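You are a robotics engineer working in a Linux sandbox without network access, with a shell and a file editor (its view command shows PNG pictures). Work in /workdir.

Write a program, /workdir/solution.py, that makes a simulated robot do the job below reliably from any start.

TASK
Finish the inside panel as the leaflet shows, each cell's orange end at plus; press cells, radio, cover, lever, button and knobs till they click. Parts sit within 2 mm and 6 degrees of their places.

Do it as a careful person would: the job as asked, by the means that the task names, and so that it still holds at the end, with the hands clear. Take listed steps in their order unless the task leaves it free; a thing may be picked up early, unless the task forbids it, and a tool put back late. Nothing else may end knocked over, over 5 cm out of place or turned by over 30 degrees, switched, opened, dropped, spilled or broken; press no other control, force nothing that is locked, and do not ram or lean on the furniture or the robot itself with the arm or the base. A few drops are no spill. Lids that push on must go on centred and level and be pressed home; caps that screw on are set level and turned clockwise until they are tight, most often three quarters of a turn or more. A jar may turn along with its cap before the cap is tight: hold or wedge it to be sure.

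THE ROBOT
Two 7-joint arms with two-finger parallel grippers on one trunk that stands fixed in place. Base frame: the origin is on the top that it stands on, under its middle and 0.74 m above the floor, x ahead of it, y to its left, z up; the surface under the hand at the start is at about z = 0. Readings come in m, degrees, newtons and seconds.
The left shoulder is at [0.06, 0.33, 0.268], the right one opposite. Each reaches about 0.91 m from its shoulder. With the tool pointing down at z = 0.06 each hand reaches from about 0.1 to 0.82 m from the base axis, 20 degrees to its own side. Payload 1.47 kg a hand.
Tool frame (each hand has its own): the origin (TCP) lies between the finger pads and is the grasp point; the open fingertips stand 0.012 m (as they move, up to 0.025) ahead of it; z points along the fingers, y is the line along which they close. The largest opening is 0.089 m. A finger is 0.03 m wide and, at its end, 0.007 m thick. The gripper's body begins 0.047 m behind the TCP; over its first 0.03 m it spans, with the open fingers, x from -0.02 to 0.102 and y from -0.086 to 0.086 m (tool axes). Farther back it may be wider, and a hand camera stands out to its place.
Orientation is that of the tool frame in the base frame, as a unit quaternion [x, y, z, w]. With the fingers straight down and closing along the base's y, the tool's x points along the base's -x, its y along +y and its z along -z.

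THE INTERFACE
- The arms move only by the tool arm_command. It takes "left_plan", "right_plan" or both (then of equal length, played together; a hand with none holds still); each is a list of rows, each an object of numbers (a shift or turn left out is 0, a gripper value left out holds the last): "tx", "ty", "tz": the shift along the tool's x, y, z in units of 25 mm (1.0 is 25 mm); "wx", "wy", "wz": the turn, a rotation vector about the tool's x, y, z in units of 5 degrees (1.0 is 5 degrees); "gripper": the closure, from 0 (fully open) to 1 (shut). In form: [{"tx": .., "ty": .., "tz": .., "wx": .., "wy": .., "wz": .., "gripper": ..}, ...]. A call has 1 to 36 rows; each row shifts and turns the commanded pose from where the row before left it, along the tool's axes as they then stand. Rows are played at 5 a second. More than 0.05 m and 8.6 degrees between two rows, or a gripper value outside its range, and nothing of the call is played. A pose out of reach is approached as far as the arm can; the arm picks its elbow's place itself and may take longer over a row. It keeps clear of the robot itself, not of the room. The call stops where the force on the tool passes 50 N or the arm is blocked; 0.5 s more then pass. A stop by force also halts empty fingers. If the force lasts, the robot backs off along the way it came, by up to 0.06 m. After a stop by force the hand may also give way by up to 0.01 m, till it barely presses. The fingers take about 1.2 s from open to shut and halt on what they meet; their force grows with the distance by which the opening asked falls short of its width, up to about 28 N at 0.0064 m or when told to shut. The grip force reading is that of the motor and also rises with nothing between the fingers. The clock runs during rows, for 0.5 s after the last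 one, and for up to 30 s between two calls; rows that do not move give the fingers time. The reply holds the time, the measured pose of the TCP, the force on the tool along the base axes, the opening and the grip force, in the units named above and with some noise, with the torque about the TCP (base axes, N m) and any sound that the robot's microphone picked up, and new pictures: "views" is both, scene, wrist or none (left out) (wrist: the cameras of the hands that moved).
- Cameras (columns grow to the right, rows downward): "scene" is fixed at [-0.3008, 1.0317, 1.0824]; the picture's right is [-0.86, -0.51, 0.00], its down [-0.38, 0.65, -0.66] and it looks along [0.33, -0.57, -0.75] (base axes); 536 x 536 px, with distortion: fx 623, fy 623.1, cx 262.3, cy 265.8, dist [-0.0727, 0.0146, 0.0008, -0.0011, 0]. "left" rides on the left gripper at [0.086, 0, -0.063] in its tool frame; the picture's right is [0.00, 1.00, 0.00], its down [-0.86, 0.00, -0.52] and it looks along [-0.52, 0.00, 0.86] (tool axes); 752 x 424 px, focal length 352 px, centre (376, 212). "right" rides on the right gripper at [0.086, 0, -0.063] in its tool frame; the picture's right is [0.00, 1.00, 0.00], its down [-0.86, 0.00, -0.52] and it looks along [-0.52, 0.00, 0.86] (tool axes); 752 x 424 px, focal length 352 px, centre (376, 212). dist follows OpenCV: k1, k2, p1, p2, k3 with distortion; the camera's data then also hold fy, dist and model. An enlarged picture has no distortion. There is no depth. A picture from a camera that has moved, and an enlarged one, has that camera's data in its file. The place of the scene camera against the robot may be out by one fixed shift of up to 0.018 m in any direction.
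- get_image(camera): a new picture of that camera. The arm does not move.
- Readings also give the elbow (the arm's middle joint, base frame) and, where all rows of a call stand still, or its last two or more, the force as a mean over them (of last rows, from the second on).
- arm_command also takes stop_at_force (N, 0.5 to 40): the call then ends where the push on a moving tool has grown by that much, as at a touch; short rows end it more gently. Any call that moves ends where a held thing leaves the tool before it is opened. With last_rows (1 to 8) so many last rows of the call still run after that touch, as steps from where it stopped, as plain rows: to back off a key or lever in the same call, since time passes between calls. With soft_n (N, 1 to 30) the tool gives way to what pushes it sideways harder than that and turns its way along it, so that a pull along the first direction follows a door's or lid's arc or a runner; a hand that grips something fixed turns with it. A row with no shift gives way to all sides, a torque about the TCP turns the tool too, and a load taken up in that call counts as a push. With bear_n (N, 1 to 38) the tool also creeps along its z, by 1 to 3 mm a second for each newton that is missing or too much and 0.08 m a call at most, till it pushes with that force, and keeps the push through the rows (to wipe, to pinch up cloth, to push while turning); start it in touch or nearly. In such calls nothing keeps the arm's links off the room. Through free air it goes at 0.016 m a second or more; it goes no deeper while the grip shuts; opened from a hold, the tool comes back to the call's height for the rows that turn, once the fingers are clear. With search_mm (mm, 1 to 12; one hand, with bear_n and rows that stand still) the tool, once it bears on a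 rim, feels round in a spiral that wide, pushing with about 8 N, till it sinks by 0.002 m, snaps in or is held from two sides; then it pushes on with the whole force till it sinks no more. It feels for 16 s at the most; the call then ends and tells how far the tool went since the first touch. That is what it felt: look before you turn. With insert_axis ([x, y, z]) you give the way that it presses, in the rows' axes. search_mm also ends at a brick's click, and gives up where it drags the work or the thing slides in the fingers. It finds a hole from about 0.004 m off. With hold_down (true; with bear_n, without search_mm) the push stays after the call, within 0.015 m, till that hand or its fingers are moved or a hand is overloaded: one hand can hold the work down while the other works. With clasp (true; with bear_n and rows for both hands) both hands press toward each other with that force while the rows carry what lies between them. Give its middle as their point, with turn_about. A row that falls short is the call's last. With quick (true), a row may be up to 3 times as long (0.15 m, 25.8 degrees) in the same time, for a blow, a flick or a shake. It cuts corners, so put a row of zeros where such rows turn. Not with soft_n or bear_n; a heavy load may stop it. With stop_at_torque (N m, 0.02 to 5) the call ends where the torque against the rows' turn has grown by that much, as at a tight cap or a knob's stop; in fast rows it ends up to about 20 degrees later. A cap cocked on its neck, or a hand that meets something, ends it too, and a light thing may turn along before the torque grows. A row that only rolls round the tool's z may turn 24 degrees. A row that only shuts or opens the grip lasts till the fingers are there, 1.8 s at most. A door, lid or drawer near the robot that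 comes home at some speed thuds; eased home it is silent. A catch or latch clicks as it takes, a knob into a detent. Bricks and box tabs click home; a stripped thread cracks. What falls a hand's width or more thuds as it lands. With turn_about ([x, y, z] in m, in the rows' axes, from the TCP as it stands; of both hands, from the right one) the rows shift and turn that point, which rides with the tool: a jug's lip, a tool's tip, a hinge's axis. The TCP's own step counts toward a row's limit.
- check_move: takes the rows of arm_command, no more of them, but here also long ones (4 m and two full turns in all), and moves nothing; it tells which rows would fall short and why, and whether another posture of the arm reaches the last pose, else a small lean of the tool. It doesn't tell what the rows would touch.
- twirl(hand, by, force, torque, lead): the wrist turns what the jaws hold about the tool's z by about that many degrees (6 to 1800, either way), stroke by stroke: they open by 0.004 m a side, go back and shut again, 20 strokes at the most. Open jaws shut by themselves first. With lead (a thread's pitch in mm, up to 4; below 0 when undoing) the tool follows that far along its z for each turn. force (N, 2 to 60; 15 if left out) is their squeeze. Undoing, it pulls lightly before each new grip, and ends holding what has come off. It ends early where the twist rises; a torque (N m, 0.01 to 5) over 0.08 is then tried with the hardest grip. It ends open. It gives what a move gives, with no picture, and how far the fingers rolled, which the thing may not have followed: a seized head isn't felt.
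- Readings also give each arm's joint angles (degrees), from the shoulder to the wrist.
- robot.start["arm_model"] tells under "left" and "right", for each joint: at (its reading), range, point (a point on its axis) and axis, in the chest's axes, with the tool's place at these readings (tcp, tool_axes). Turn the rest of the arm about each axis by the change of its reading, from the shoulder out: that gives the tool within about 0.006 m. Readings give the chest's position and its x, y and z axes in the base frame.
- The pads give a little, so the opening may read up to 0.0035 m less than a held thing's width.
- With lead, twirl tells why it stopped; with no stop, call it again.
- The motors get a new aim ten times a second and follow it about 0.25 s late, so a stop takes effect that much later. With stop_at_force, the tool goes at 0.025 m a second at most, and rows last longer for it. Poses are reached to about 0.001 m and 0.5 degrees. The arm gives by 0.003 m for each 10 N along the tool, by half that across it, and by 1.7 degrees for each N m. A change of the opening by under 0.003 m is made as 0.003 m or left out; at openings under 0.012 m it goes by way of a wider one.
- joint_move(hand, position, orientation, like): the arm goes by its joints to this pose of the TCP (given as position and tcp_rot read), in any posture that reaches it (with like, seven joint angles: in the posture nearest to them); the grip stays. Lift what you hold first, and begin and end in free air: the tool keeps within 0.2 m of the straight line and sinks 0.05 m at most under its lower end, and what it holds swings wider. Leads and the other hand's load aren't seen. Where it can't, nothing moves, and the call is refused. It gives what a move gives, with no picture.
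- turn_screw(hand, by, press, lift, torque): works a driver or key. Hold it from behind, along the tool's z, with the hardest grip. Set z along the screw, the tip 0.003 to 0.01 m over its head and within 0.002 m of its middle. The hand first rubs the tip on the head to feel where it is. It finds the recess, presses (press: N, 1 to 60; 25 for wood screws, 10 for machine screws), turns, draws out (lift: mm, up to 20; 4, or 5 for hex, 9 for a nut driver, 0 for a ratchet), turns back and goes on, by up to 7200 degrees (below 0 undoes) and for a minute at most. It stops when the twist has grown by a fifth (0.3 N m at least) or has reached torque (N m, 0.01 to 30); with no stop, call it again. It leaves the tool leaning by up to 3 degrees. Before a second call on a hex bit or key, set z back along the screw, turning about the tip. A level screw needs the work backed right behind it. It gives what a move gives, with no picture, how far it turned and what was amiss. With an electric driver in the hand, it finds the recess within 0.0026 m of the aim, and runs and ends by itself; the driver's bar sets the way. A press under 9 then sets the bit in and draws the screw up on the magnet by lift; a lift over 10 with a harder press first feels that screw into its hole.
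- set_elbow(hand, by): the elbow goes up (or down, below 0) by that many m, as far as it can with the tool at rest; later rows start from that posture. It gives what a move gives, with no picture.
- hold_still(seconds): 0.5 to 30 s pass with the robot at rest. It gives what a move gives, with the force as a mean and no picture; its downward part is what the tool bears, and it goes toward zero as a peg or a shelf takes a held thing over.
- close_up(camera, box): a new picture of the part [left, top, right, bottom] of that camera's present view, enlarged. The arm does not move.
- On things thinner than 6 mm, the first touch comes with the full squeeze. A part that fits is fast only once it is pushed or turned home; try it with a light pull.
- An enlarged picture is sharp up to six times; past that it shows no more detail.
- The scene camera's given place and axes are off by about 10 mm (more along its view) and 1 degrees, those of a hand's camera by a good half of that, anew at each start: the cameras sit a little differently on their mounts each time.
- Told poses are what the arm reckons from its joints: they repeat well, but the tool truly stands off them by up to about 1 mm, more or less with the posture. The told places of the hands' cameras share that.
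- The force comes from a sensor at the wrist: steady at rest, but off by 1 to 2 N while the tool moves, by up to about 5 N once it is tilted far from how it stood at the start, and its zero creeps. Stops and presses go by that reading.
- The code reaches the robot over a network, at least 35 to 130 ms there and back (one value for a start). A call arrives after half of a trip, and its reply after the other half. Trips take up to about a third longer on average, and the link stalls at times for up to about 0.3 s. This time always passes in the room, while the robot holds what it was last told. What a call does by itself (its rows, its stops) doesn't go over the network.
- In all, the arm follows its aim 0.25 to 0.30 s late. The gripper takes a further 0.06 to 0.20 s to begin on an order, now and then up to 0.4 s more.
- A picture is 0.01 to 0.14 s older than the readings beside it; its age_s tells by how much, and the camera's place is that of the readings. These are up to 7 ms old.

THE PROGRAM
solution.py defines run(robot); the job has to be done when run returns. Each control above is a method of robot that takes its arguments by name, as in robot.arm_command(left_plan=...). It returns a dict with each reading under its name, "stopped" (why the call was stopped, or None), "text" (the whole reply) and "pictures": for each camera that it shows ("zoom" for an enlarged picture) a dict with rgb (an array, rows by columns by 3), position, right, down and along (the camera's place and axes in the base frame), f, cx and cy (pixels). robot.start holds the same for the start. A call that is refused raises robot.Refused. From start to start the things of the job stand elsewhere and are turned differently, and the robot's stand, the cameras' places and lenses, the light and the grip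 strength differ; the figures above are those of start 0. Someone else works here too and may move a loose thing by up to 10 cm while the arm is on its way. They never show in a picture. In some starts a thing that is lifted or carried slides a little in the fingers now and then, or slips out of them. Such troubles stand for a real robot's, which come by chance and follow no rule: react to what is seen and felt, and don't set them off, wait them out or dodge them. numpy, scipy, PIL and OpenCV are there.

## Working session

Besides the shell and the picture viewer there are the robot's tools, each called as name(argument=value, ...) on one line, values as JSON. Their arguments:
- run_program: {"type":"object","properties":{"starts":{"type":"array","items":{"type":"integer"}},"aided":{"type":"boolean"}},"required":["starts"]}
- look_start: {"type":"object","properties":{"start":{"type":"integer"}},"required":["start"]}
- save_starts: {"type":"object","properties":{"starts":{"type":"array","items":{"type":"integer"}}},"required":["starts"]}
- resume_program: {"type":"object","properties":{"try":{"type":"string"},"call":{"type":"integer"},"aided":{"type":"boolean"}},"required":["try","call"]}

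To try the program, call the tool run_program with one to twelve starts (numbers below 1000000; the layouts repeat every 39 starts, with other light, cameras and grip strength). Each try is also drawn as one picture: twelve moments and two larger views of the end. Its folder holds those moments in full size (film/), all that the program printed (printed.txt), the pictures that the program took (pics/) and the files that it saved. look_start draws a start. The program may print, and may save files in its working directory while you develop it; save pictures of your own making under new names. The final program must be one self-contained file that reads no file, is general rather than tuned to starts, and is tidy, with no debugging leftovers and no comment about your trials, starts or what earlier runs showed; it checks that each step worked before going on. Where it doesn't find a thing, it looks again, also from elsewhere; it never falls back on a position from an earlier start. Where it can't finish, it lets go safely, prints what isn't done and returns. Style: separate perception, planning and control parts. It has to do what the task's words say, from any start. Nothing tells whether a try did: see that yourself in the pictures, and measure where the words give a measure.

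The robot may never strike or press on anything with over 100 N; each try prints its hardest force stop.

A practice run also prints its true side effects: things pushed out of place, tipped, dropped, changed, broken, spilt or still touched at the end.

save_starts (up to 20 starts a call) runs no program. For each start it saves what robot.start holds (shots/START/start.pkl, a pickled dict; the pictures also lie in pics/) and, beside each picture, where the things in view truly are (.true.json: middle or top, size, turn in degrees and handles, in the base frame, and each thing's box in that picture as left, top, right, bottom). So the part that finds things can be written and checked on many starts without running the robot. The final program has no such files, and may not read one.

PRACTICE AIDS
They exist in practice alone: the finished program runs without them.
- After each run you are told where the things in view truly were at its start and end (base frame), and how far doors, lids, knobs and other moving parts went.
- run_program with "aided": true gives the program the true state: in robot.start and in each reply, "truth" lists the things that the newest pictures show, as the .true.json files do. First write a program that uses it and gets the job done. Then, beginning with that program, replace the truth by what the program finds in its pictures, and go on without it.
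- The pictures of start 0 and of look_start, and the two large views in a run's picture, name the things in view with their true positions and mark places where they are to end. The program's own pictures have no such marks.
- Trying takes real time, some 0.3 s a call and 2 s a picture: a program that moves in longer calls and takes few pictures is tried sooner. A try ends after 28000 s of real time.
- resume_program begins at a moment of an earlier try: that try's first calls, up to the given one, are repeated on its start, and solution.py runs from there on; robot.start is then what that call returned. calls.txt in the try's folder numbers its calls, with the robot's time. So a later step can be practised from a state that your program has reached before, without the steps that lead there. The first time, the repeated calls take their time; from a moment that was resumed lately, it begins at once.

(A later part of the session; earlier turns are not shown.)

```bash
cd /workdir && cat src/e3_scout.py src/b4_world.py dev/dbg.py dev/lg.sh; cat dev/lib.py
```

```text
# ======================================================================================
# Control: looking
# ======================================================================================

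class Scout:
    """Takes the pictures that keep the world's record of the table true."""
    BEARINGS = (95, 40, -15, -70)

    def __init__(self, mover):
        self.mover, self.rig, self.planner, self.world = mover, mover.rig, mover.planner, mover.world
        self.mount_support = {hand: 0.0 for hand in OTHER}
        self.surveys = 0

    def look(self, hand, points=None, margin=4.0, ignoring=()):
        """A view that knows what stands in it."""
        view = self.rig.look(hand, points, margin)
        view.blockers = [(finger_shape(round(self.world.gaps[whose])), view.tool if whose == hand else self.rig.tool(whose))
                         for whose in OTHER]
        view.blockers += [(thing.shape, thing.pose) for thing in self.world.besides(*ignoring) if thing.kind]
        return view

    def look_at_table(self, hand, thing, margin):
        """A close view of something that lies about; the board under it is set right on the way."""
        world, view = self.world, self.look(hand, thing.corners, margin, ignoring=[thing])
        boards = [board for board in world.furniture if board.shape in BOARDS]
        for board in boards:
            if board.shape.distance(carry(inverse(board.pose), thing.middle)) < 30:
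                fit = fit_shape([(view, board.shape)], board.pose, (2, 2, 0, 0, 0, 0.5), shift(*thing.middle), 4)
                board.pose = fit.pose if fit.support > 0.35 else board.pose
        grounds = [other.shape for other in world.home(*STEPS) if other.kind is not CELL]
        view.foreign = foreign(view, world.furniture)
        view.taken = view.cover([item for item in view.blockers if item[0] not in grounds], 1).astype(np.float32)
        if isinstance(thing, Patch) and thing.suspect in PALE:
            view.taken[view.cover([(PEGS, board.pose) for board in boards if board.shape is PARTS_BOARD], 1)] = 1
        view.blockers += [(other.shape, other.pose) for other in world.furniture if other.shape in (*BOARDS, MAST, ARM_FOOT)]
        view.blockers.append((POCKET_WALLS, world.housing.pose @ SUNKEN))
        return view

    def calibrate(self, hand, open_view):
        views, gaps = [open_view], [self.world.gaps[hand]]
        for gap in (62, 35, 12):
            self.rig.set_gap(hand, gap, pause=1)
            views.append(self.rig.look(hand))
            gaps.append(self.world.gaps[hand])
        mount, support = find_mount(views, gaps)
        if support > self.mount_support[hand]:
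            self.rig.mounts[hand], self.mount_support[hand] = mount, support

    def overviews(self):
        """Views of the whole table, from other places at each survey."""
        views, aside = [], (0, 14, -14)[self.surveys % 3]
        for hand in OTHER:
            mine = []
            for bearing in self.BEARINGS[::-SIDE[hand]]:
                try:
                    self.mover.take_up(self.planner.plan_overview(hand, min(bearing + aside, 100)))
                except Blocked:
                    continue
                mine.append(self.look(hand))
                if self.mount_support[hand] < 0.52:
                    self.calibrate(hand, mine[-1])
            for view in mine:
                view.pose = view.tool @ self.rig.mounts[hand]
            views += mine
        return views

    def survey(self, keen=False):
        """Forgets where all loose things are and charts the table anew."""
        world = self.world
        unseen = [] if world.with_shape(EASEL) else [Thing(AHEAD, np.eye(4))]
        boards = [thing for thing in world.things if thing.shape in BOARDS]
        world.things = world.besides(*world.loose(*STEPS), *world.patches) + unseen
        try:
            views = self.overviews()
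        finally:
            world.things = world.besides(*unseen)
        self.surveys += 1
        world.table, found = find_furniture(views, world.besides(*boards))
        world.things = world.besides(*(world.with_shape(thing.shape) for thing in found)) + found
        if world.with_shape(PARTS_BOARD) and not world.home(SPINDLE):
            world.things.append(Thing(SPINDLE.shape, world.with_shape(PARTS_BOARD).pose @ shift(*HOLDER), SPINDLE))
        world.things += Chart(views, world.things).patches(world.table, keen)

    def watcher(self, patch):
        """The hand whose camera has a good view of a patch from where it is, if any."""
        for hand in OTHER:
            camera = self.rig.tool(hand) @ self.rig.mounts[hand]
            local = carry(inverse(camera), patch.corners)
            in_frame = (np.abs(local[:, :2] / local[:, 2:] + (0, 0.2)) < (0.8, 0.35)).all()
            slant = tilt_of(unit(camera[:3, 3] - patch.middle))
            if in_frame and 150 < local[:, 2].mean() < 380 and 12 < slant < 42 and self.planner.in_sight(patch, camera[:3, 3]):
                return hand
        return None

    def face(self, patch):
        """Brings a camera to a new side of the patch; the hand is returned."""
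        hand = None if patch.looks else self.watcher(patch)
        patch.looks.append(np.zeros(2))
        if not hand:
            stand = self.planner.plan_look(patch)
            self.mover.take_up(stand)
            hand = stand.hand
        patch.looks[-1] = unit((carry(self.rig.tool(hand), CAMERA[:3, 3]) - patch.middle)[:2])
        return hand

    def look_round(self, hand, patch):
        """Charts the table round a place where a part is missed; whatever is new there may be that part."""
        world = self.world
        chart = Chart([self.look(hand)], world.besides(*world.patches))
        for new in chart.patches(world.table):
            away = norm((new.middle - patch.middle)[:2])
            known = any(norm((new.middle - old.middle)[:2]) < 20 for old in world.patches if old is not patch)
            if STRAY_REACH / 2 < away < 220 and not known:
                new.suspect, new.stray = patch.suspect, True
                world.things.append(new)
        around = patch.middle[:2] + circle(STRAY_REACH)
        if chart.bare[chart.inside(around)].mean() > 0.9 and not (patch.suspect in PALE and world.level_at(around).any()):
            world.things.remove(patch)

    def identify(self, patch, wanted):
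        """The part at a patch, or None. One view will do for a part that rests where the survey saw it."""
        kinds, again = sorted(filter(self.world.free_seats, STEPS), key=patch.misfit), len(patch.views) > 1
        kinds = [kind for kind in kinds if patch.misfit(kind) < patch.misfit(kinds[0]) + (4 if again else 1.3)]
        found = None if patch.stray else recognise(patch.views[-1], patch, kinds, self.world)
        patch.suspect = found.kind if found else patch.suspect
        if not found or found.leaning:
            kind = patch.suspect or (wanted if wanted in kinds[:4] else None)
            found = search(patch.views, patch, kind, self.world) if kind and again else None
        if found and found.kind.badge:
            patch.toward = found.pose[:2, :3] @ found.kind.badge.facing
        return found and right_way_round(patch.views if found.leaning else patch.views[-1:], found)

    def enter(self, found, patch):
        """Puts a part on record in place of the patches that it explains."""
        thing = Thing(found.kind.shape, found.pose, found.kind, leaning=found.leaning)
        outline = cv2.convexHull(thing.corners[:, :2].astype(np.float32))
        explained = [other for other in self.world.patches if other.stray and other.suspect is thing.kind
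                     or cv2.pointPolygonTest(outline, tuple(other.middle[:2]), True) > -8]
        self.world.things = self.world.besides(patch, *explained) + [thing]
        for view in patch.views:
            view.blockers.append((thing.shape, thing.pose))
            view.taken[view.cover(view.blockers[-1:], 2)] = 1

    def inspect(self, patch, wanted=None):
        """Looks at a patch from close by; it may turn out to be one part, several or, after three looks, none."""
        if len(patch.looks) >= 3:
            self.world.things.remove(patch)
            return
        hand = self.face(patch)
        if patch.stray and not patch.views:
            self.look_round(hand, patch)
        if patch not in self.world.things:
            return
        margin = STRAY_REACH + 10 if patch.stray or (patch.views and not patch.suspect) else 14
        patch.views = patch.views[-1:] + [self.look_at_table(hand, patch, margin)]
        unexplained = 1.0
        while unexplained > 0.4 and (found := self.identify(patch, wanted)):
            self.enter(found, patch)
            unexplained -= 1 if patch.stray else 1.3 * Patch.of(found.kind, found.pose).size.prod() / patch.size.prod()
            patch.suspect = wanted = None

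    def suspect_boards(self, kind):
        """A pale part on a board doesn't show on a chart: each piece of the boards has to be searched."""
        for board in (thing for thing in self.world.furniture if thing.shape in BOARDS and kind in PALE):
            reach = np.maximum(board.shape.high[:2] - 35, 0)
            for x, y, _ in lattice((*-reach, 0), (*reach, 0), 2 * STRAY_REACH):
                self.world.lose(kind, board.pose @ shift(x, y))

    def suspect_housing(self, kind):
        """Nor does what has fallen on the housing or its fixture."""
        for y in (-125, -60, 0, 60, 125):
            self.world.lose(kind, self.world.housing.pose @ shift(y=y))

    def find(self, kind):
        """A loose part of the kind, with what lies round it known too."""
        world = self.world
        for remedy in (self.survey, lambda: self.suspect_boards(kind), lambda: self.suspect_housing(kind),
                       lambda: self.survey(keen=True), None):
            while (likely := [patch for patch in world.patches if patch.misfit(kind) < (5 if remedy else 99)]) and (
                    not world.loose(kind) or any(patch.stray and patch.suspect is kind for patch in likely)):
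                with contextlib.suppress(Blocked):
                    self.inspect(min(likely, key=lambda patch: patch.misfit(kind) + len(patch.looks) / 2), kind)
            if world.loose(kind):
                break
            if not remedy:
                raise GiveUp(f'the {kind.name} is nowhere to be seen')
            remedy()
        thing = max(world.loose(kind), key=lambda thing: round(thing.middle[2] / 10))
        while near := [patch for patch in world.patches if len(patch.looks) < 2
                       and norm(patch.middle - thing.middle) < patch.shape.radius + thing.shape.radius + 45]:
            self.inspect(near[0])
        return thing
# ======================================================================================
# Models: what is known of the table
# ======================================================================================

@dataclass(eq=False)
class Thing:
    shape: Shape
    pose: np.ndarray
    kind: Kind = None
    seat: np.ndarray = None     # its pose in the housing, once it is home
    leaning: bool = False

    @property
    def middle(self):
        return carry(self.pose, self.shape.middle)

    @property
    def solids(self):
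        """What it takes up; the housing's pocket is free."""
        return (POCKET_WALLS if self.shape is HOUSING else self.shape).solids

    @property
    def corners(self):
        return carry(self.pose, self.shape.corners)


class Patch(Thing):
    """Something on the table that isn't yet known: its size, and the share of it that has each hue."""

    def __init__(self, T, size, hues):
        super().__init__(Shape([slab(*size, 0, 32)], spacing=10), T)
        self.size, self.hues = np.sort(size), hues
        self.suspect = None     # the kind of part that it is thought to be
        self.stray = False      # whether that part has fallen or been moved, so that it may lie anyhow
        self.looks = []         # the directions from which it has been looked at
        self.toward = np.zeros(2)       # the line along which to look next
        self.views = []

    @classmethod
    def of(cls, kind, T, level=0.0):
        """The patch that a part at this pose would make."""
        place, size, angle = cv2.minAreaRect(carry(T, kind.shape.corners)[:, :2].astype(np.float32))
        patch = cls(shift(*place, level) @ turn(Z, angle), np.maximum(size, 25), {})
        patch.suspect = kind
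        return patch

    def misfit(self, kind):
        """How unlikely it is to be a part of this kind."""
        if self.suspect:
            return -1.0 if kind is self.suspect else 9.0
        size = np.sort(kind.shape.high - kind.shape.low)[1:]
        return norm(np.log((self.size + 4) / (size + 4))) * 3 + sum(
            abs(min(share * 4, 1) - (hue == kind.hue)) for hue, share in self.hues.items())


@dataclass(eq=False)
class Load:
    """A part in the fingers, with its pose in the tool's frame."""
    kind: Kind
    in_tool: np.ndarray
    width: float
    sound: bool = True          # whether it is still held by the faces by which it was taken


class World:
    def __init__(self, start):
        chest = pose(np.array(start['chest position']) * 1000, np.array(start['chest axes']).T)
        self.arms = {hand: Arm(start['arm_model'][hand], chest) for hand in ('left', 'right')}
        self.things = [Thing(MAST, np.eye(4))] + [Thing(ARM_FOOT, shift(*arm.foot)) for arm in self.arms.values()]
        self.table = None
        self.postures, self.gaps, self.loads = {}, {}, {hand: None for hand in self.arms}

    def besides(self, *things):
        return [thing for thing in self.things if thing not in things]

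    def with_shape(self, shape):
        return next((thing for thing in self.things if thing.shape is shape), None)

    @property
    def housing(self):
        return self.with_shape(HOUSING)

    @property
    def patches(self):
        return [thing for thing in self.things if isinstance(thing, Patch)]

    @property
    def furniture(self):
        return [thing for thing in self.besides(*self.patches) if not thing.kind]

    @property
    def bounds(self):
        """The room behind the robot and past the table, which is not charted and so not entered."""
        far = 660 if self.table is None else max(660, self.table[:, 0].max())
        return [Thing(BEHIND, np.eye(4)), Thing(BEYOND, shift(far))]

    def loose(self, *kinds):
        return [thing for thing in self.things if thing.kind in kinds and thing.seat is None]

    def home(self, *kinds):
        return [thing for thing in self.things if thing.kind in kinds and thing.seat is not None]

    def free_seats(self, kind):
        return [seat for seat in kind.seats if all(apart(seat, thing.seat)[0] > 8 for thing in self.home(kind))]

    def level_at(self, places):
        """Height of the mat, board, fixture or housing at each place (x, y)."""
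        return np.max([thing.shape.solids[0].roof(thing.pose, places) for thing in self.things
                       if thing.shape in (*BOARDS, FIXTURE, HOUSING)], axis=0, initial=0)

    def ground_under(self, points, slack=1.5):
        """Heights of the known things under each point, and at four places just beside it: (5, n)."""
        places = points[:, :2] + np.r_[[(0, 0)], circle(2 * slack, 4)][:, None]
        near = [thing for thing in self.besides(*self.patches) if thing.shape not in (MAST, ARM_FOOT, EASEL)
                and norm(points - thing.middle).min() < thing.shape.radius + 40]
        return np.max([np.zeros(places.shape[:2])] + [solid.roof(thing.pose, places) for thing in near
                                                      for solid in thing.solids], axis=0)

    def lose(self, kind, T):
        """Notes where a part was last known to be."""
        self.things.append(Patch.of(kind, T, self.level_at(carry(T, [kind.shape.middle])[:, :2]).item()))
        self.things[-1].stray = True

    def place_housing(self, T):
        """Moves the housing with all that is fixed to it."""
        for thing in [self.housing, self.with_shape(FIXTURE)] + self.home(*STEPS):
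            thing.pose = T if thing.seat is None else T @ thing.seat
# ---- debugging hooks (dev only) ----
import pickle,time,builtins,traceback,os
np.set_printoptions(precision=1,suppress=True,linewidth=200,legacy='1.25')
_LOG=open('log.txt','w');_S={'n':0,'job':None,'calls':0}
def log(*a):
    j=_S['job'];builtins.print(f"[{_S['calls']} {j.rig.readings.get('clock') if j else 0}]",*a,file=_LOG,flush=True)
def print(*a,**k):
    log('PRINT',*a)
    if str(a[0]).startswith('Trying'): _S['again']=_S.get('again',0)+1
    else: builtins.print(f"[{_S['calls']}, {_S.get('again',0)} retries]",*a,flush=True)
_SH={k.name:k.shape for k in STEPS}|dict(HOUSING=HOUSING,FIXTURE=FIXTURE,EASEL=EASEL,PARTS_BOARD=PARTS_BOARD,CELL_BOARD=CELL_BOARD,MAST=MAST,ARM_FOOT=ARM_FOOT,POCKET_WALLS=POCKET_WALLS,PEGS=PEGS,AHEAD=AHEAD)
_KD={k.name:k for k in STEPS}
def _nm(s): return next((k for k,v in _SH.items() if v is s),None)
def _draw(view,shape,T,im=None,col=(0,255,0)):
    if im is None: im=(255*(view.rgb/255.)**.6).astype(np.uint8)[:,:,::-1].copy()
    i,rim=shape.seen_from(carry(inverse(T),view.eye));P=carry(T,shape.points[i]);P=P[~view.blocked(P)]
    for u in view.project(P).round().astype(int):
        if 0<=u[0]<im.shape[1] and 0<=u[1]<im.shape[0]: im[u[1],u[0]]=col
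    return im
def _save(tag,view,items,extra=None):
    im=None
    for (shape,T),c in zip(items,((0,255,0),(0,0,255),(255,0,255))): im=_draw(view,shape,T,im,c)
    if im is None: im=(255*(view.rgb/255.)**.6).astype(np.uint8)[:,:,::-1].copy()
    name=f"v{_S['calls']:04d}_{tag}".replace(' ','_');cv2.imwrite(name+'.jpg',im,[1,92])
    bl=[(_nm(s) or ('finger',float(s.high[1])),T) for s,T in view.blockers]
    pickle.dump(dict(rgb=cv2.imencode('.png',view.rgb)[1],tool=view.tool,pose=view.pose,focal=view.focal,centre=view.centre,blockers=bl,foreign=None if view.foreign is None else cv2.imencode('.png',np.nan_to_num(view.foreign*200,nan=255).astype(np.uint8))[1],taken=None if view.taken is None else cv2.imencode('.png',view.taken.astype(np.uint8))[1],items=[(_nm(s),T) for s,T in items],state=_state(),extra=extra),open(name+'.pkl','wb'))
def _state():
    j=_S['job'];W=j.world
    return dict(things=[('patch',t.pose,t.size,t.hues,t.looks,t.shape.high-t.shape.low,t.suspect and t.suspect.name,t.stray) if isinstance(t,Patch) else (_nm(t.shape),t.pose,t.seat,t.leaning) for t in W.things],table=W.table,
        loads={h:l and (l.kind.name,l.in_tool,l.width,l.sound) for h,l in W.loads.items()},mounts=j.rig.mounts,ms=j.scout.mount_support,postures=dict(W.postures),gaps=dict(W.gaps),surveys=j.scout.surveys,refused=j.planner.refused)
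def _restore(W,s):
    W.things=[]
    for t in s['things']:
        if t[0]=='patch': p=Patch(t[1],t[5][:2],t[3]);p.looks=t[4];p.suspect,p.stray=(_KD.get(t[6]),t[7]) if len(t)>7 else (None,False);W.things.append(p)
        else: W.things.append(Thing(_SH[t[0]],t[1],_KD.get(t[0]),t[2],t[3]))
    W.table=s['table'];W.loads={h:l and Load(_KD[l[0]],*l[1:]) for h,l in s['loads'].items()}
def _wrap(owner,name,after=None,before=None):
    f=getattr(owner,name) if owner else globals()[name]
    def g(*a,**k):
        if before: before(*a,**k)
        t=time.process_time();r=f(*a,**k)
        if after: after(r,time.process_time()-t,*a,**k)
        return r
    setattr(owner,name,g) if owner else globals().__setitem__(name,g)
_note=Rig.note
def _n(s,reply):
    _note(s,reply)
    if _S['job']: _S['calls']+=1
Rig.note=_n
_call=Rig.call
def _c(s,control,aims=(),**a):
    try: r=_call(s,control,aims,**a)
    except Setback as e: log('  !!',control,e);raise
    if control in('get_image','close_up'): return r
    h=a.get('hand') or ('left' if 'left_plan' in a else 'right');rows=a.get(h+'_plan',[])
    what=control if control!='arm_command' else (f"grip {rows[0]['gripper']:.2f}" if 'gripper' in rows[0] else f"rows{len(rows)} "+' '.join(f'{k}={v}' for k,v in a.items() if not k.endswith('plan') and k!='insert_axis'))
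    log('   ',h[0],what,'p',s.tool(h)[:3,3],'e',s.tool(h)[:3,3]-s.aims[h][:3,3],'gap',round(s.world.gaps[h],1),'F',s.force(h),(r['stopped'] or '')[:(90 if 'stop_at_force' not in a else 18)],r.get('heard') or '',(r['stopped'] or '')[90:300] if 'search_mm' in a or 'stop_at_force' not in a else '')
    return r
Rig.call=_c
def _cs(r,t,*a):
    _S['calls']+=CHECKS_COUNT
    if not r: log('  cannot slide')
CHECKS_COUNT=1
_wrap(Rig,'can_slide',_cs)
def _st(st): return None if st is None else f"{st.hand} cost {st.cost:.1f} tilt {tilt_of(-st.tool[:3,2]):.0f} w {st.grip.width:.1f} open {st.opened:.0f} short {st.short} grip {untwist(st.grip.tool)}"
for _name in('plan_take','plan_put','plan_set_down','plan_press','plan_look'):
    _wrap(Planner,_name,lambda r,t,*a,_name=_name,**k:log(' ',_name,f'{t:.0f}s',_st(r)))
_wrap(Planner,'plan_exchange',lambda r,t,*a:log('  plan_exchange',f'{t:.0f}s',r and (_st(r[0]),_st(r[1]),r[0].part[:3,3])))
_wrap(None,'find_mount',lambda r,t,*a:log('  mount',untwist(inverse(CAMERA)@r[0]),round(r[1],2)))
_wrap(Scout,'survey',lambda r,t,s,*a,**k:(log('SURVEY',f'{t:.0f}s',[(_nm(x.shape),x.pose[:2,3].round().tolist()) for x in s.world.furniture[3:]],[(p.pose[:2,3].round().tolist(),p.size.round().tolist()) for p in s.world.patches])))
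def _rec(r,t,view,patch,kinds,furn):
    log('  recognise',f'{t:.0f}s',patch.pose[:2,3],patch.size,[k.name for k in kinds],'->',r and (r.kind.name,round(r.quality,2),r.leaning,carry(r.pose,r.kind.shape.middle),round(float(tilt_of(r.pose[:3,2]))),r.kind.badge and round(float(badge_evidence(view,r.kind,r.pose)),1)))
    _save('rec_'+(r.kind.name if r else 'none'),view,[(r.kind.shape,r.pose)] if r else [],dict(patch=(patch.pose,patch.size,patch.hues),kinds=[k.name for k in kinds]))
_wrap(None,'recognise',_rec)
def _sea(r,t,views,patch,kind,world):
    log('  search',f'{t:.0f}s',patch.pose[:3,3],patch.size,kind.name,'->',r and (round(r.quality,2),carry(r.pose,r.kind.shape.middle),round(float(tilt_of(r.pose[:3,2]))),kind.badge and [round(float(badge_evidence(v,kind,r.pose)),1) for v in views]))
    for k,v in enumerate(views): _save(f'sea{k}_'+kind.name,v,[(kind.shape,r.pose)] if r else [],dict(patch=(patch.pose,patch.size,patch.hues,patch.stray,len(patch.looks)),kind=kind.name))
_wrap(None,'search',_sea)
_wrap(Scout,'look_round',lambda r,t,s,h,p:log('  look round',p in s.world.things,[(q.pose[:2,3].round().tolist(),q.size.round().tolist()) for q in s.world.patches if q.stray]))
def _conf(r,t,view,thing):
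    m=match(view,thing.kind,thing.pose if r is None else r,(.1,)*6,.3)
    log('  confirm',thing.kind.name,None if r is None else untwist(inverse(shift(*thing.middle))@r@inverse(thing.pose)@shift(*thing.middle)),round(m.quality,2),r is not None and carry(r,thing.shape.middle));_save('pre_'+thing.kind.name,view,[(thing.shape,thing.pose if r is None else r)],dict(pose=thing.pose,leaning=thing.leaning))
_wrap(None,'confirm',_conf)
def _inh(r,t,view,tool,load,slack=1):
    f=fit_shape([(view,load.kind.shape)],tool@r,(.05,)*6,reach=.3);c=shift(z=20)
    log('  in hand',load.kind.name,untwist(inverse(c)@r@inverse(load.in_tool)@c),'sup',round(f.support,2),round(f.outline,2));_save('in_'+load.kind.name,view,[(load.kind.shape,tool@r)],dict(tool=tool,in_tool=load.in_tool,width=load.width,slack=slack))
_wrap(None,'find_in_hand',_inh)
def _sock(r,t,views,housing,seat,base=None):
    f=[round(fit_shape([(v,HOUSING)],r[0],(.02,)*6,reach=.3).support,2) for v in views]
    log('  socket housing moved',untwist(inverse(housing@seat)@r[0]@seat),'sup',f,'base',untwist(inverse(r[0]@seat)@r[1]),'at',r[1][:3,3])
    for k,v in enumerate(views): _save(f'sock{k}',v,[(HOUSING,r[0])],dict(housing=housing,seat=seat))
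_wrap(None,'find_socket',_sock)
_wrap(Fitter,'lower',lambda r,t,*a:log('  lowered to',round(r,2)))
_wrap(Fitter,'press',lambda r,t,s,thing,c:log('  pressed; clicks',s.rig.clicks-c))
def _adv(s,kind):
    log('ADVANCE',kind.name);pickle.dump(_state(),open(f"s{_S['calls']:04d}.pkl",'wb'))
_wrap(Job,'advance',before=_adv)
_init=Job.__init__
def _i(s,robot):
    if RESUME and 'arm_model' not in robot.start: robot.start.update({k:v for k,v in pickle.load(open('/workdir/shots/0/start.pkl','rb')).items() if k not in robot.start})
    _init(s,robot);_S['job']=s
Job.__init__=_i
RESUME=None
if os.path.exists('/workdir/dev/resume.txt'):
    RESUME=open('/workdir/dev/resume.txt').read().strip() or None
if RESUME:
    def _gb(s):
        st=pickle.load(open(RESUME,'rb'));_restore(s.world,st);s.rig.mounts=st['mounts'];s.scout.mount_support=st['ms'];s.scout.surveys=st['surveys'];_S['calls']=int(RESUME[-8:-4])
    Job.get_bearings=_gb
_run=run
def run(robot):
    t=time.time()
    try: _run(robot)
    except BaseException: log(traceback.format_exc());raise
    finally: print('end clock',_S['job'].rig.readings.get('clock'),'cpu',round(time.process_time()),'wall',round(time.time()-t))
#!/bin/bash
# usage: lg.sh rundir [from call] [to call] [all]  -> condensed log
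awk -v a=${2:-0} -v b=${3:-99999} -v all=${4:-0} '{n=substr($1,2)+0; if(n>=a&&n<=b){ if(all|| $0 !~ /\]     [lr] / || $0 ~ /stopped|snap|thud/) print substr($0,1,210)}}' /workdir/runs/$1/log.txt | uniq | awk '!(seen[$0]++>1)'
import pickle,glob,sys,os,time
for _f in sorted(glob.glob('/workdir/src/*.py')): exec(compile(open(_f).read(),_f,'exec'))
np.set_printoptions(precision=2,suppress=True,linewidth=170)
def loadp(f): return pickle.load(open(f,'rb'))
def draw(view,shape,T,im=None,col=(0,255,0),sc=1,gamma=.7):
    if im is None:
        im=(255*(view.rgb/255.)**gamma).astype(np.uint8)[:,:,::-1].copy()
        if sc!=1: im=cv2.resize(im,None,fx=sc,fy=sc,interpolation=cv2.INTER_CUBIC)
    i,rim=shape.seen_from(carry(inverse(T),view.eye));P=carry(T,shape.points[i]);P=P[~view.blocked(P)]
    for u in (view.project(P)+.5)*sc-.5:
        u=np.round(u).astype(int)
        if 0<=u[0]<im.shape[1] and 0<=u[1]<im.shape[0]: im[u[1],u[0]]=col
    return im
def tile(ims,cols,out='/workdir/dev/m1.png'):
    H=max(i.shape[0] for i in ims);W=max(i.shape[1] for i in ims);rows=-(-len(ims)//cols)
    M=np.zeros((rows*H,cols*W,3),np.uint8)
    for k,im in enumerate(ims): M[k//cols*H:k//cols*H+im.shape[0],k%cols*W:k%cols*W+im.shape[1]]=im
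    cv2.imwrite(out,M)
def label(im,t): cv2.putText(im,str(t),(3,14),0,.45,(0,255,255),1);return im
def vload(f):
    d=loadp(f if f.endswith('pkl') else glob.glob(f+'*.pkl')[0]);v=View.__new__(View)
    v.tool,v.pose,v.focal,v.centre,v.rgb=d['tool'],d['pose'],d['focal'],d['centre'],d['rgb'];v.size=np.array(v.rgb.shape[1::-1])
    v.hand=d['hand'];v.readings=d['readings']
    v.blockers=[(finger_shape(round(1000*d['readings'][v.hand+'_finger_gap'])),v.tool)];return v
def refine(fn,p,V,Ts,fixed=(),rounds=4,spread=(1,1,1,.25,.25,.25),first=2.5):
    p=dict(p);S=fn(p);keys=[k for k in p if k not in fixed]
    def merit(S,sg):
        tot=0;n=0
        for v,T in zip(V,Ts):
            e=edge_evidence(v,S,T,T,1.2,900)
            if e: tot+=(e[2]*np.exp(-.5*(e[1]/np.hypot(sg,.5*e[3])[:,None])**2)).max(1).mean();n+=1
        return tot/n
    for r in range(rounds):
        Ts=[fit_shape([(v,S)],T,spread,frame=T@shift(*S.middle),reach=first if r==0 else .8).pose for v,T in zip(V,Ts)]
        for k in keys:
            st=[.5,.25,.12,.06][r];sg=[.25,.15,.1,.08][r]
            c=[p[k]+d*st for d in((0,-1,1,-2,2)+((-3,3,-4,4,-6,6) if r==0 else ())) if p[k]+d*st>0 or p[k]<=0]
            m=[merit(fn({**p,k:x}),sg) for x in c];m[0]+=.0015
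            p[k]=c[int(np.argmax(m))]
        S=fn(p)
    print({k:round(v,2) for k,v in p.items()},round(merit(S,.1),2));print('   ',[untwist(T).round(1).tolist() for T in Ts])
    return [draw(v,S,T,gamma=.55) for v,T in zip(V,Ts)]
def sload(n):
    d=loadp(glob.glob(f'/workdir/runs/*_start{n}/survey.pkl')[-1])
    for r in d['recs']+d['cal']:
        for p in [r['pic']]+[z['pic'] for z in r.get('zooms',[])]: p['rgb']=cv2.imdecode(p['rgb'],1)
    return d
SURVEYS=[39,43,45,47,48,50,52,57,61,64,69,70,73,76]
def survey(n):
    d=sload(n);M=loadp('/workdir/dev/mounts.pkl')[n];W=World(d['start']);views=[];T={}
    for r in d['recs']:
        v=View(r['pic'],r['tcp'],M[r['hand']]);v.hand=r['hand'];v.gap=r['gap'];v.postures=r['postures'];views.append(v);v.blockers=[(finger_shape(round(r['gap'])),v.tool)]
        v.zooms=[]
        for z in r['zooms']:
            w=View(z['pic'],r['tcp'],M[r['hand']]);w.name=z['name'];w.middle=z['middle'];w.blockers=[(finger_shape(round(r['gap'])),w.tool)];v.zooms.append(w)
        for t in r['truth']: T[t['name'],tuple(np.round(t.get('centre',[0])[:2],2))]=t
    return W,views,list(T.values())
def _dbg():
    s=open('/workdir/dev/dbg.py').read();g=globals()
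    exec(s[s.index('_SH='):s.index('def _draw')],g);exec(s[s.index('def _restore'):s.index('def _wrap')],g)
def wload(f):
    """world+planner from a state or view pickle"""
    _dbg();d=loadp(glob.glob(f)[0]);s=d.get('state',d);W=World(loadp('/workdir/shots/0/start.pkl'));_restore(W,s);W.postures=s['postures'];W.gaps=s['gaps'];P=Planner(W);P.refused=s['refused']
    if 'rgb' not in d: return W,P
    v=View.__new__(View);v.tool,v.pose,v.focal,v.centre,v.rgb=d['tool'],d['pose'],d['focal'],d['centre'],cv2.imdecode(d['rgb'],1);v.size=np.array(v.rgb.shape[1::-1])
    v.blockers=[(_SH[n] if isinstance(n,str) else finger_shape(round(2*(n[1]-18))),T) for n,T in d['blockers']]
    if d.get('foreign') is not None:
        v.foreign=cv2.imdecode(d['foreign'],0).astype(np.float32);v.foreign=np.where(v.foreign==255,np.nan,v.foreign/200).astype(np.float32);v.taken=cv2.imdecode(d['taken'],0).astype(np.float32)
    return W,P,v,d
```

```bash
cd /workdir && dev/lg.sh 029_start121 196 240 1 | cut -c1-190; ls runs/029_start121/s02[0-4]*
```

```text
[196 419.2]     r joint_move p [ 107.2 -603.   180. ] e [ 0.6 -0.3  0.6] gap 88.8 F [ 0.1  0.1 -0.3]   
[197 419.2]   recognise 4s [  72.8 -602.7] [17.5 49.5] ['cell', 'cassette'] -> ('cell', 1.0, False, array([  74.3, -601.6,   12.2]), 0, 2.0)
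[198 419.2]   recognise 4s [  86.1 -555.7] [18.3 50.6] ['cell', 'cassette'] -> ('cell', 1.03, False, array([  88.9, -555.9,   12.1]), 0, 2.0)
[199 419.2]   recognise 5s [ 100.4 -509.8] [18.3 51.2] ['cell', 'cassette'] -> ('cell', 1.03, False, array([ 103.3, -510.2,   12. ]), 0, 2.0)
[199 419.2]   plan_take 1s right cost 14.4 tilt 15 w 14.3 open 28 short 0.0 grip [  13.6    0.    24.8 -178.5   -0.    23.5]
[200 436.5]     r grip 0.68 p [ 107.1 -603.   179.9] e [ 0.5 -0.3  0.5] gap 28.2 F [ 0.2  0.  -0.2]   
[201 438.2]     r joint_move p [ 102.3 -609.7   95.2] e [0.2 0.6 0.1] gap 28.2 F [0.2 0.2 0.1]   
[203 438.2]   confirm cell [ 0.9  0.4  0.1 -0.  -0.  -0. ] 1.01 [  75.2 -601.1   12.4]
[204 440.0]     r rows3  p [  96.8 -607.6   73.8] e [-0.2  0.4 -0.2] gap 28.2 F [0.2 0.  0. ]   
[205 442.4]     r rows9 stop_at_force=6 p [  88.1 -605.3   39.4] e [-0.1 -0.1  0.2] gap 28.2 F [-0.1 -0.1  0.1]   
[206 443.7]     r grip 0.80 p [  88.1 -605.    39.1] e [-0.1  0.2 -0.1] gap 17.9 F [ 0.   0.  -0.1]   
[207 445.3]     r rows5 stop_at_force=3.5 p [  88.4 -605.5   36.1] e [ 0.2 -0.3  0.1] gap 17.9 F [0.2 0.1 0.1]   
[208 446.1]     r rows1  p [  88.4 -605.4   36.1] e [ 0.   0.1 -0.4] gap 17.9 F [0.2 0.  0. ]   
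[209 447.5]     r grip 1.00 p [  88.4 -605.4   36. ] e [ 0.   0.1 -0.5] gap 14.1 F [ 0.1 -0.1  0.1]   
[210 449.8]     r rows8  p [  89.1 -605.9   91.3] e [ 0.7 -0.5  0.3] gap 14.1 F [ 0.  -0.1 -0.3]   
[211 449.8]   in hand cell [ 0.1  0.   0.6 -0.   0.1 -0.1] sup 0.73 0.81
[211 449.8] ADVANCE cell
[211 449.8]   plan_put 0s right cost 4.9 tilt 15 w 14.1 open 18 short 9 grip [  14.    -0.1   24.2 -178.3    0.1   23.7]
[212 452.1]     r joint_move p [ 243.1 -463.   147.2] e [-0.2 -0.1 -0.3] gap 14.1 F [ 0.1  0.1 -0.3]   
[213 453.7]     r joint_move p [ 234.2 -277.9  101.8] e [-0.  -0.1  0.5] gap 14.1 F [-0.2  0.  -0.4]   
[214 454.9]     r rows3  p [ 233.9 -278.    86.9] e [-0.3 -0.2 -0.4] gap 14.1 F [ 0.   0.3 -0.2]   
[216 454.9]   in hand cell [ 0.2 -0.  -0.2 -0.1  0.1  0.1] sup 0.73 0.77
[216 454.9]   socket housing moved [ 0.3 -0.7  0.  -0.   0.   0.1] sup [0.68, 0.77] base [ 0.4 -0.4 -0.1  0.2  0.1  0.1] at [ 221.  -278.8   30. ]
[217 457.4]     r rows3  p [ 234.8 -279.4   74.3] e [-0.  -0.4  0.3] gap 14.1 F [ 0.3  0.  -0.3]   
[218 459.6]     r rows8 stop_at_force=6 p [ 234.5 -279.5   63.2] e [-0.3 -0.5  0.2] gap 14.1 F [ 0.1  0.2 -0.1]   
[218 459.6]   lowered to 9.16
[219 460.9]     r grip 0.80 p [ 235.6 -279.4   63.1] e [ 0.8 -0.4  0.1] gap 17.9 F [ 0.  -0.1  0.2]   
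[220 462.7]     r rows6  p [ 242.4 -279.3  117.4] e [-0.3 -0.2  0.4] gap 17.9 F [ 0.4  0.2 -0.1]   
[220 462.7]   plan_press 0s None
[220 462.7] PRINT Trying again: no posture found for the next move.
[220 462.7] ADVANCE cell
[220 462.7]   plan_look 0s right cost 5.2 tilt 5 w 88.8 open 89 short 0.0 grip [ 184.5 -504.3  269.3  172.5  -46.2    7.5]
[221 465.1]     r grip 0.00 p [ 242.5 -279.2  117.2] e [-0.2 -0.1  0.2] gap 88.8 F [0.1 0.  0. ]   
[222 466.6]     r joint_move p [ 360.8 -456.5  287.8] e [ 0.1 -0.6  0.2] gap 88.8 F [-0.1 -0.1  0. ]   
[223 468.2]     r joint_move p [ 184.2 -503.7  269.6] e [-0.3  0.6  0.3] gap 88.8 F [-0.2  0.5 -0.1]   
[224 468.2]   recognise 5s [ 117.2 -465.4] [18.3 52.5] ['cell', 'cassette'] -> ('cell', 1.03, False, array([ 117.9, -465.4,   12.2]), 0, 2.0)
[224 468.2]   plan_take 3s right cost 19.9 tilt 30 w 14.3 open 28 short 0.0 grip [  19.2    0.    24.5 -173.9   -0.    46.6]
[225 477.5]     r grip 0.68 p [ 184.6 -503.7  269.6] e [0.1 0.6 0.3] gap 28.8 F [ 0.2  0.3 -0.2]   
[226 479.9]     r joint_move p [  42.4 -540.9   88.5] e [ 0.   0.3 -0.3] gap 28.8 F [0.3 0.2 0.5]   
[228 479.9]   confirm cell [-0.5  2.2 -0.3  0.1  0.2  0.1] 1.0 [  88.4 -553.7   11.7]
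[229 481.8]     r rows3  p [  53.2 -543.1   70. ] e [-0.1 -0.4  0.2] gap 28.8 F [ 0.1  0.  -0.2]   
[230 484.8]     r rows9 stop_at_force=6 p [  70.6 -547.7   37.9] e [ 0.3  0.3 -0.5] gap 28.8 F [0.3 0.  0. ]   
[231 486.0]     r grip 0.80 p [  70.6 -547.8   37.9] e [ 0.3  0.2 -0.5] gap 17.6 F [0.1 0.1 0.2]   
[232 487.6]     r rows5 stop_at_force=3.5 p [  70.4 -547.9   35.5] e [0.1 0.1 0.3] gap 17.6 F [ 0.2 -0.1  0. ]   
[233 488.4]     r rows1  p [  70.4 -547.9   35.5] e [ 0.   0.  -0.4] gap 17.6 F [ 0.3 -0.1 -0.1]   
[234 489.9]     r grip 1.00 p [  70.4 -547.9   35.5] e [ 0.   0.  -0.4] gap 14.1 F [ 0.1 -0.2  0. ]   
[235 492.1]     r rows8  p [  70.6 -547.5   90.1] e [ 0.2  0.4 -0.4] gap 14.1 F [ 0.1  0.  -0.3]   
[236 492.1]   in hand cell [-0.8  0.   0.4 -0.1 -0.   0.2] sup 0.73 0.81
[236 492.1] ADVANCE cell
[236 492.1]   plan_put 0s right cost 7.1 tilt 30 w 14.1 open 18 short 11 grip [  20.    -0.1   23.6 -173.6   -0.    46.7]
[237 494.9]     r joint_move p [ 221.3 -430.9  148.6] e [0.1 0.5 0.5] gap 14.1 F [ 0.4  0.1 -0.6]   
[238 497.0]     r joint_move p [ 240.8 -300.1  100.7] e [ 0.2 -0.1  0. ] gap 14.1 F [ 0.  -0.1 -0.3]   
[239 498.3]     r rows3  p [ 240.6 -300.3   86.8] e [-0.  -0.3  0.1] gap 14.1 F [ 0.3  0.2 -0.3]   
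runs/029_start121/s0211.pkl
runs/029_start121/s0220.pkl
runs/029_start121/s0236.pkl
```

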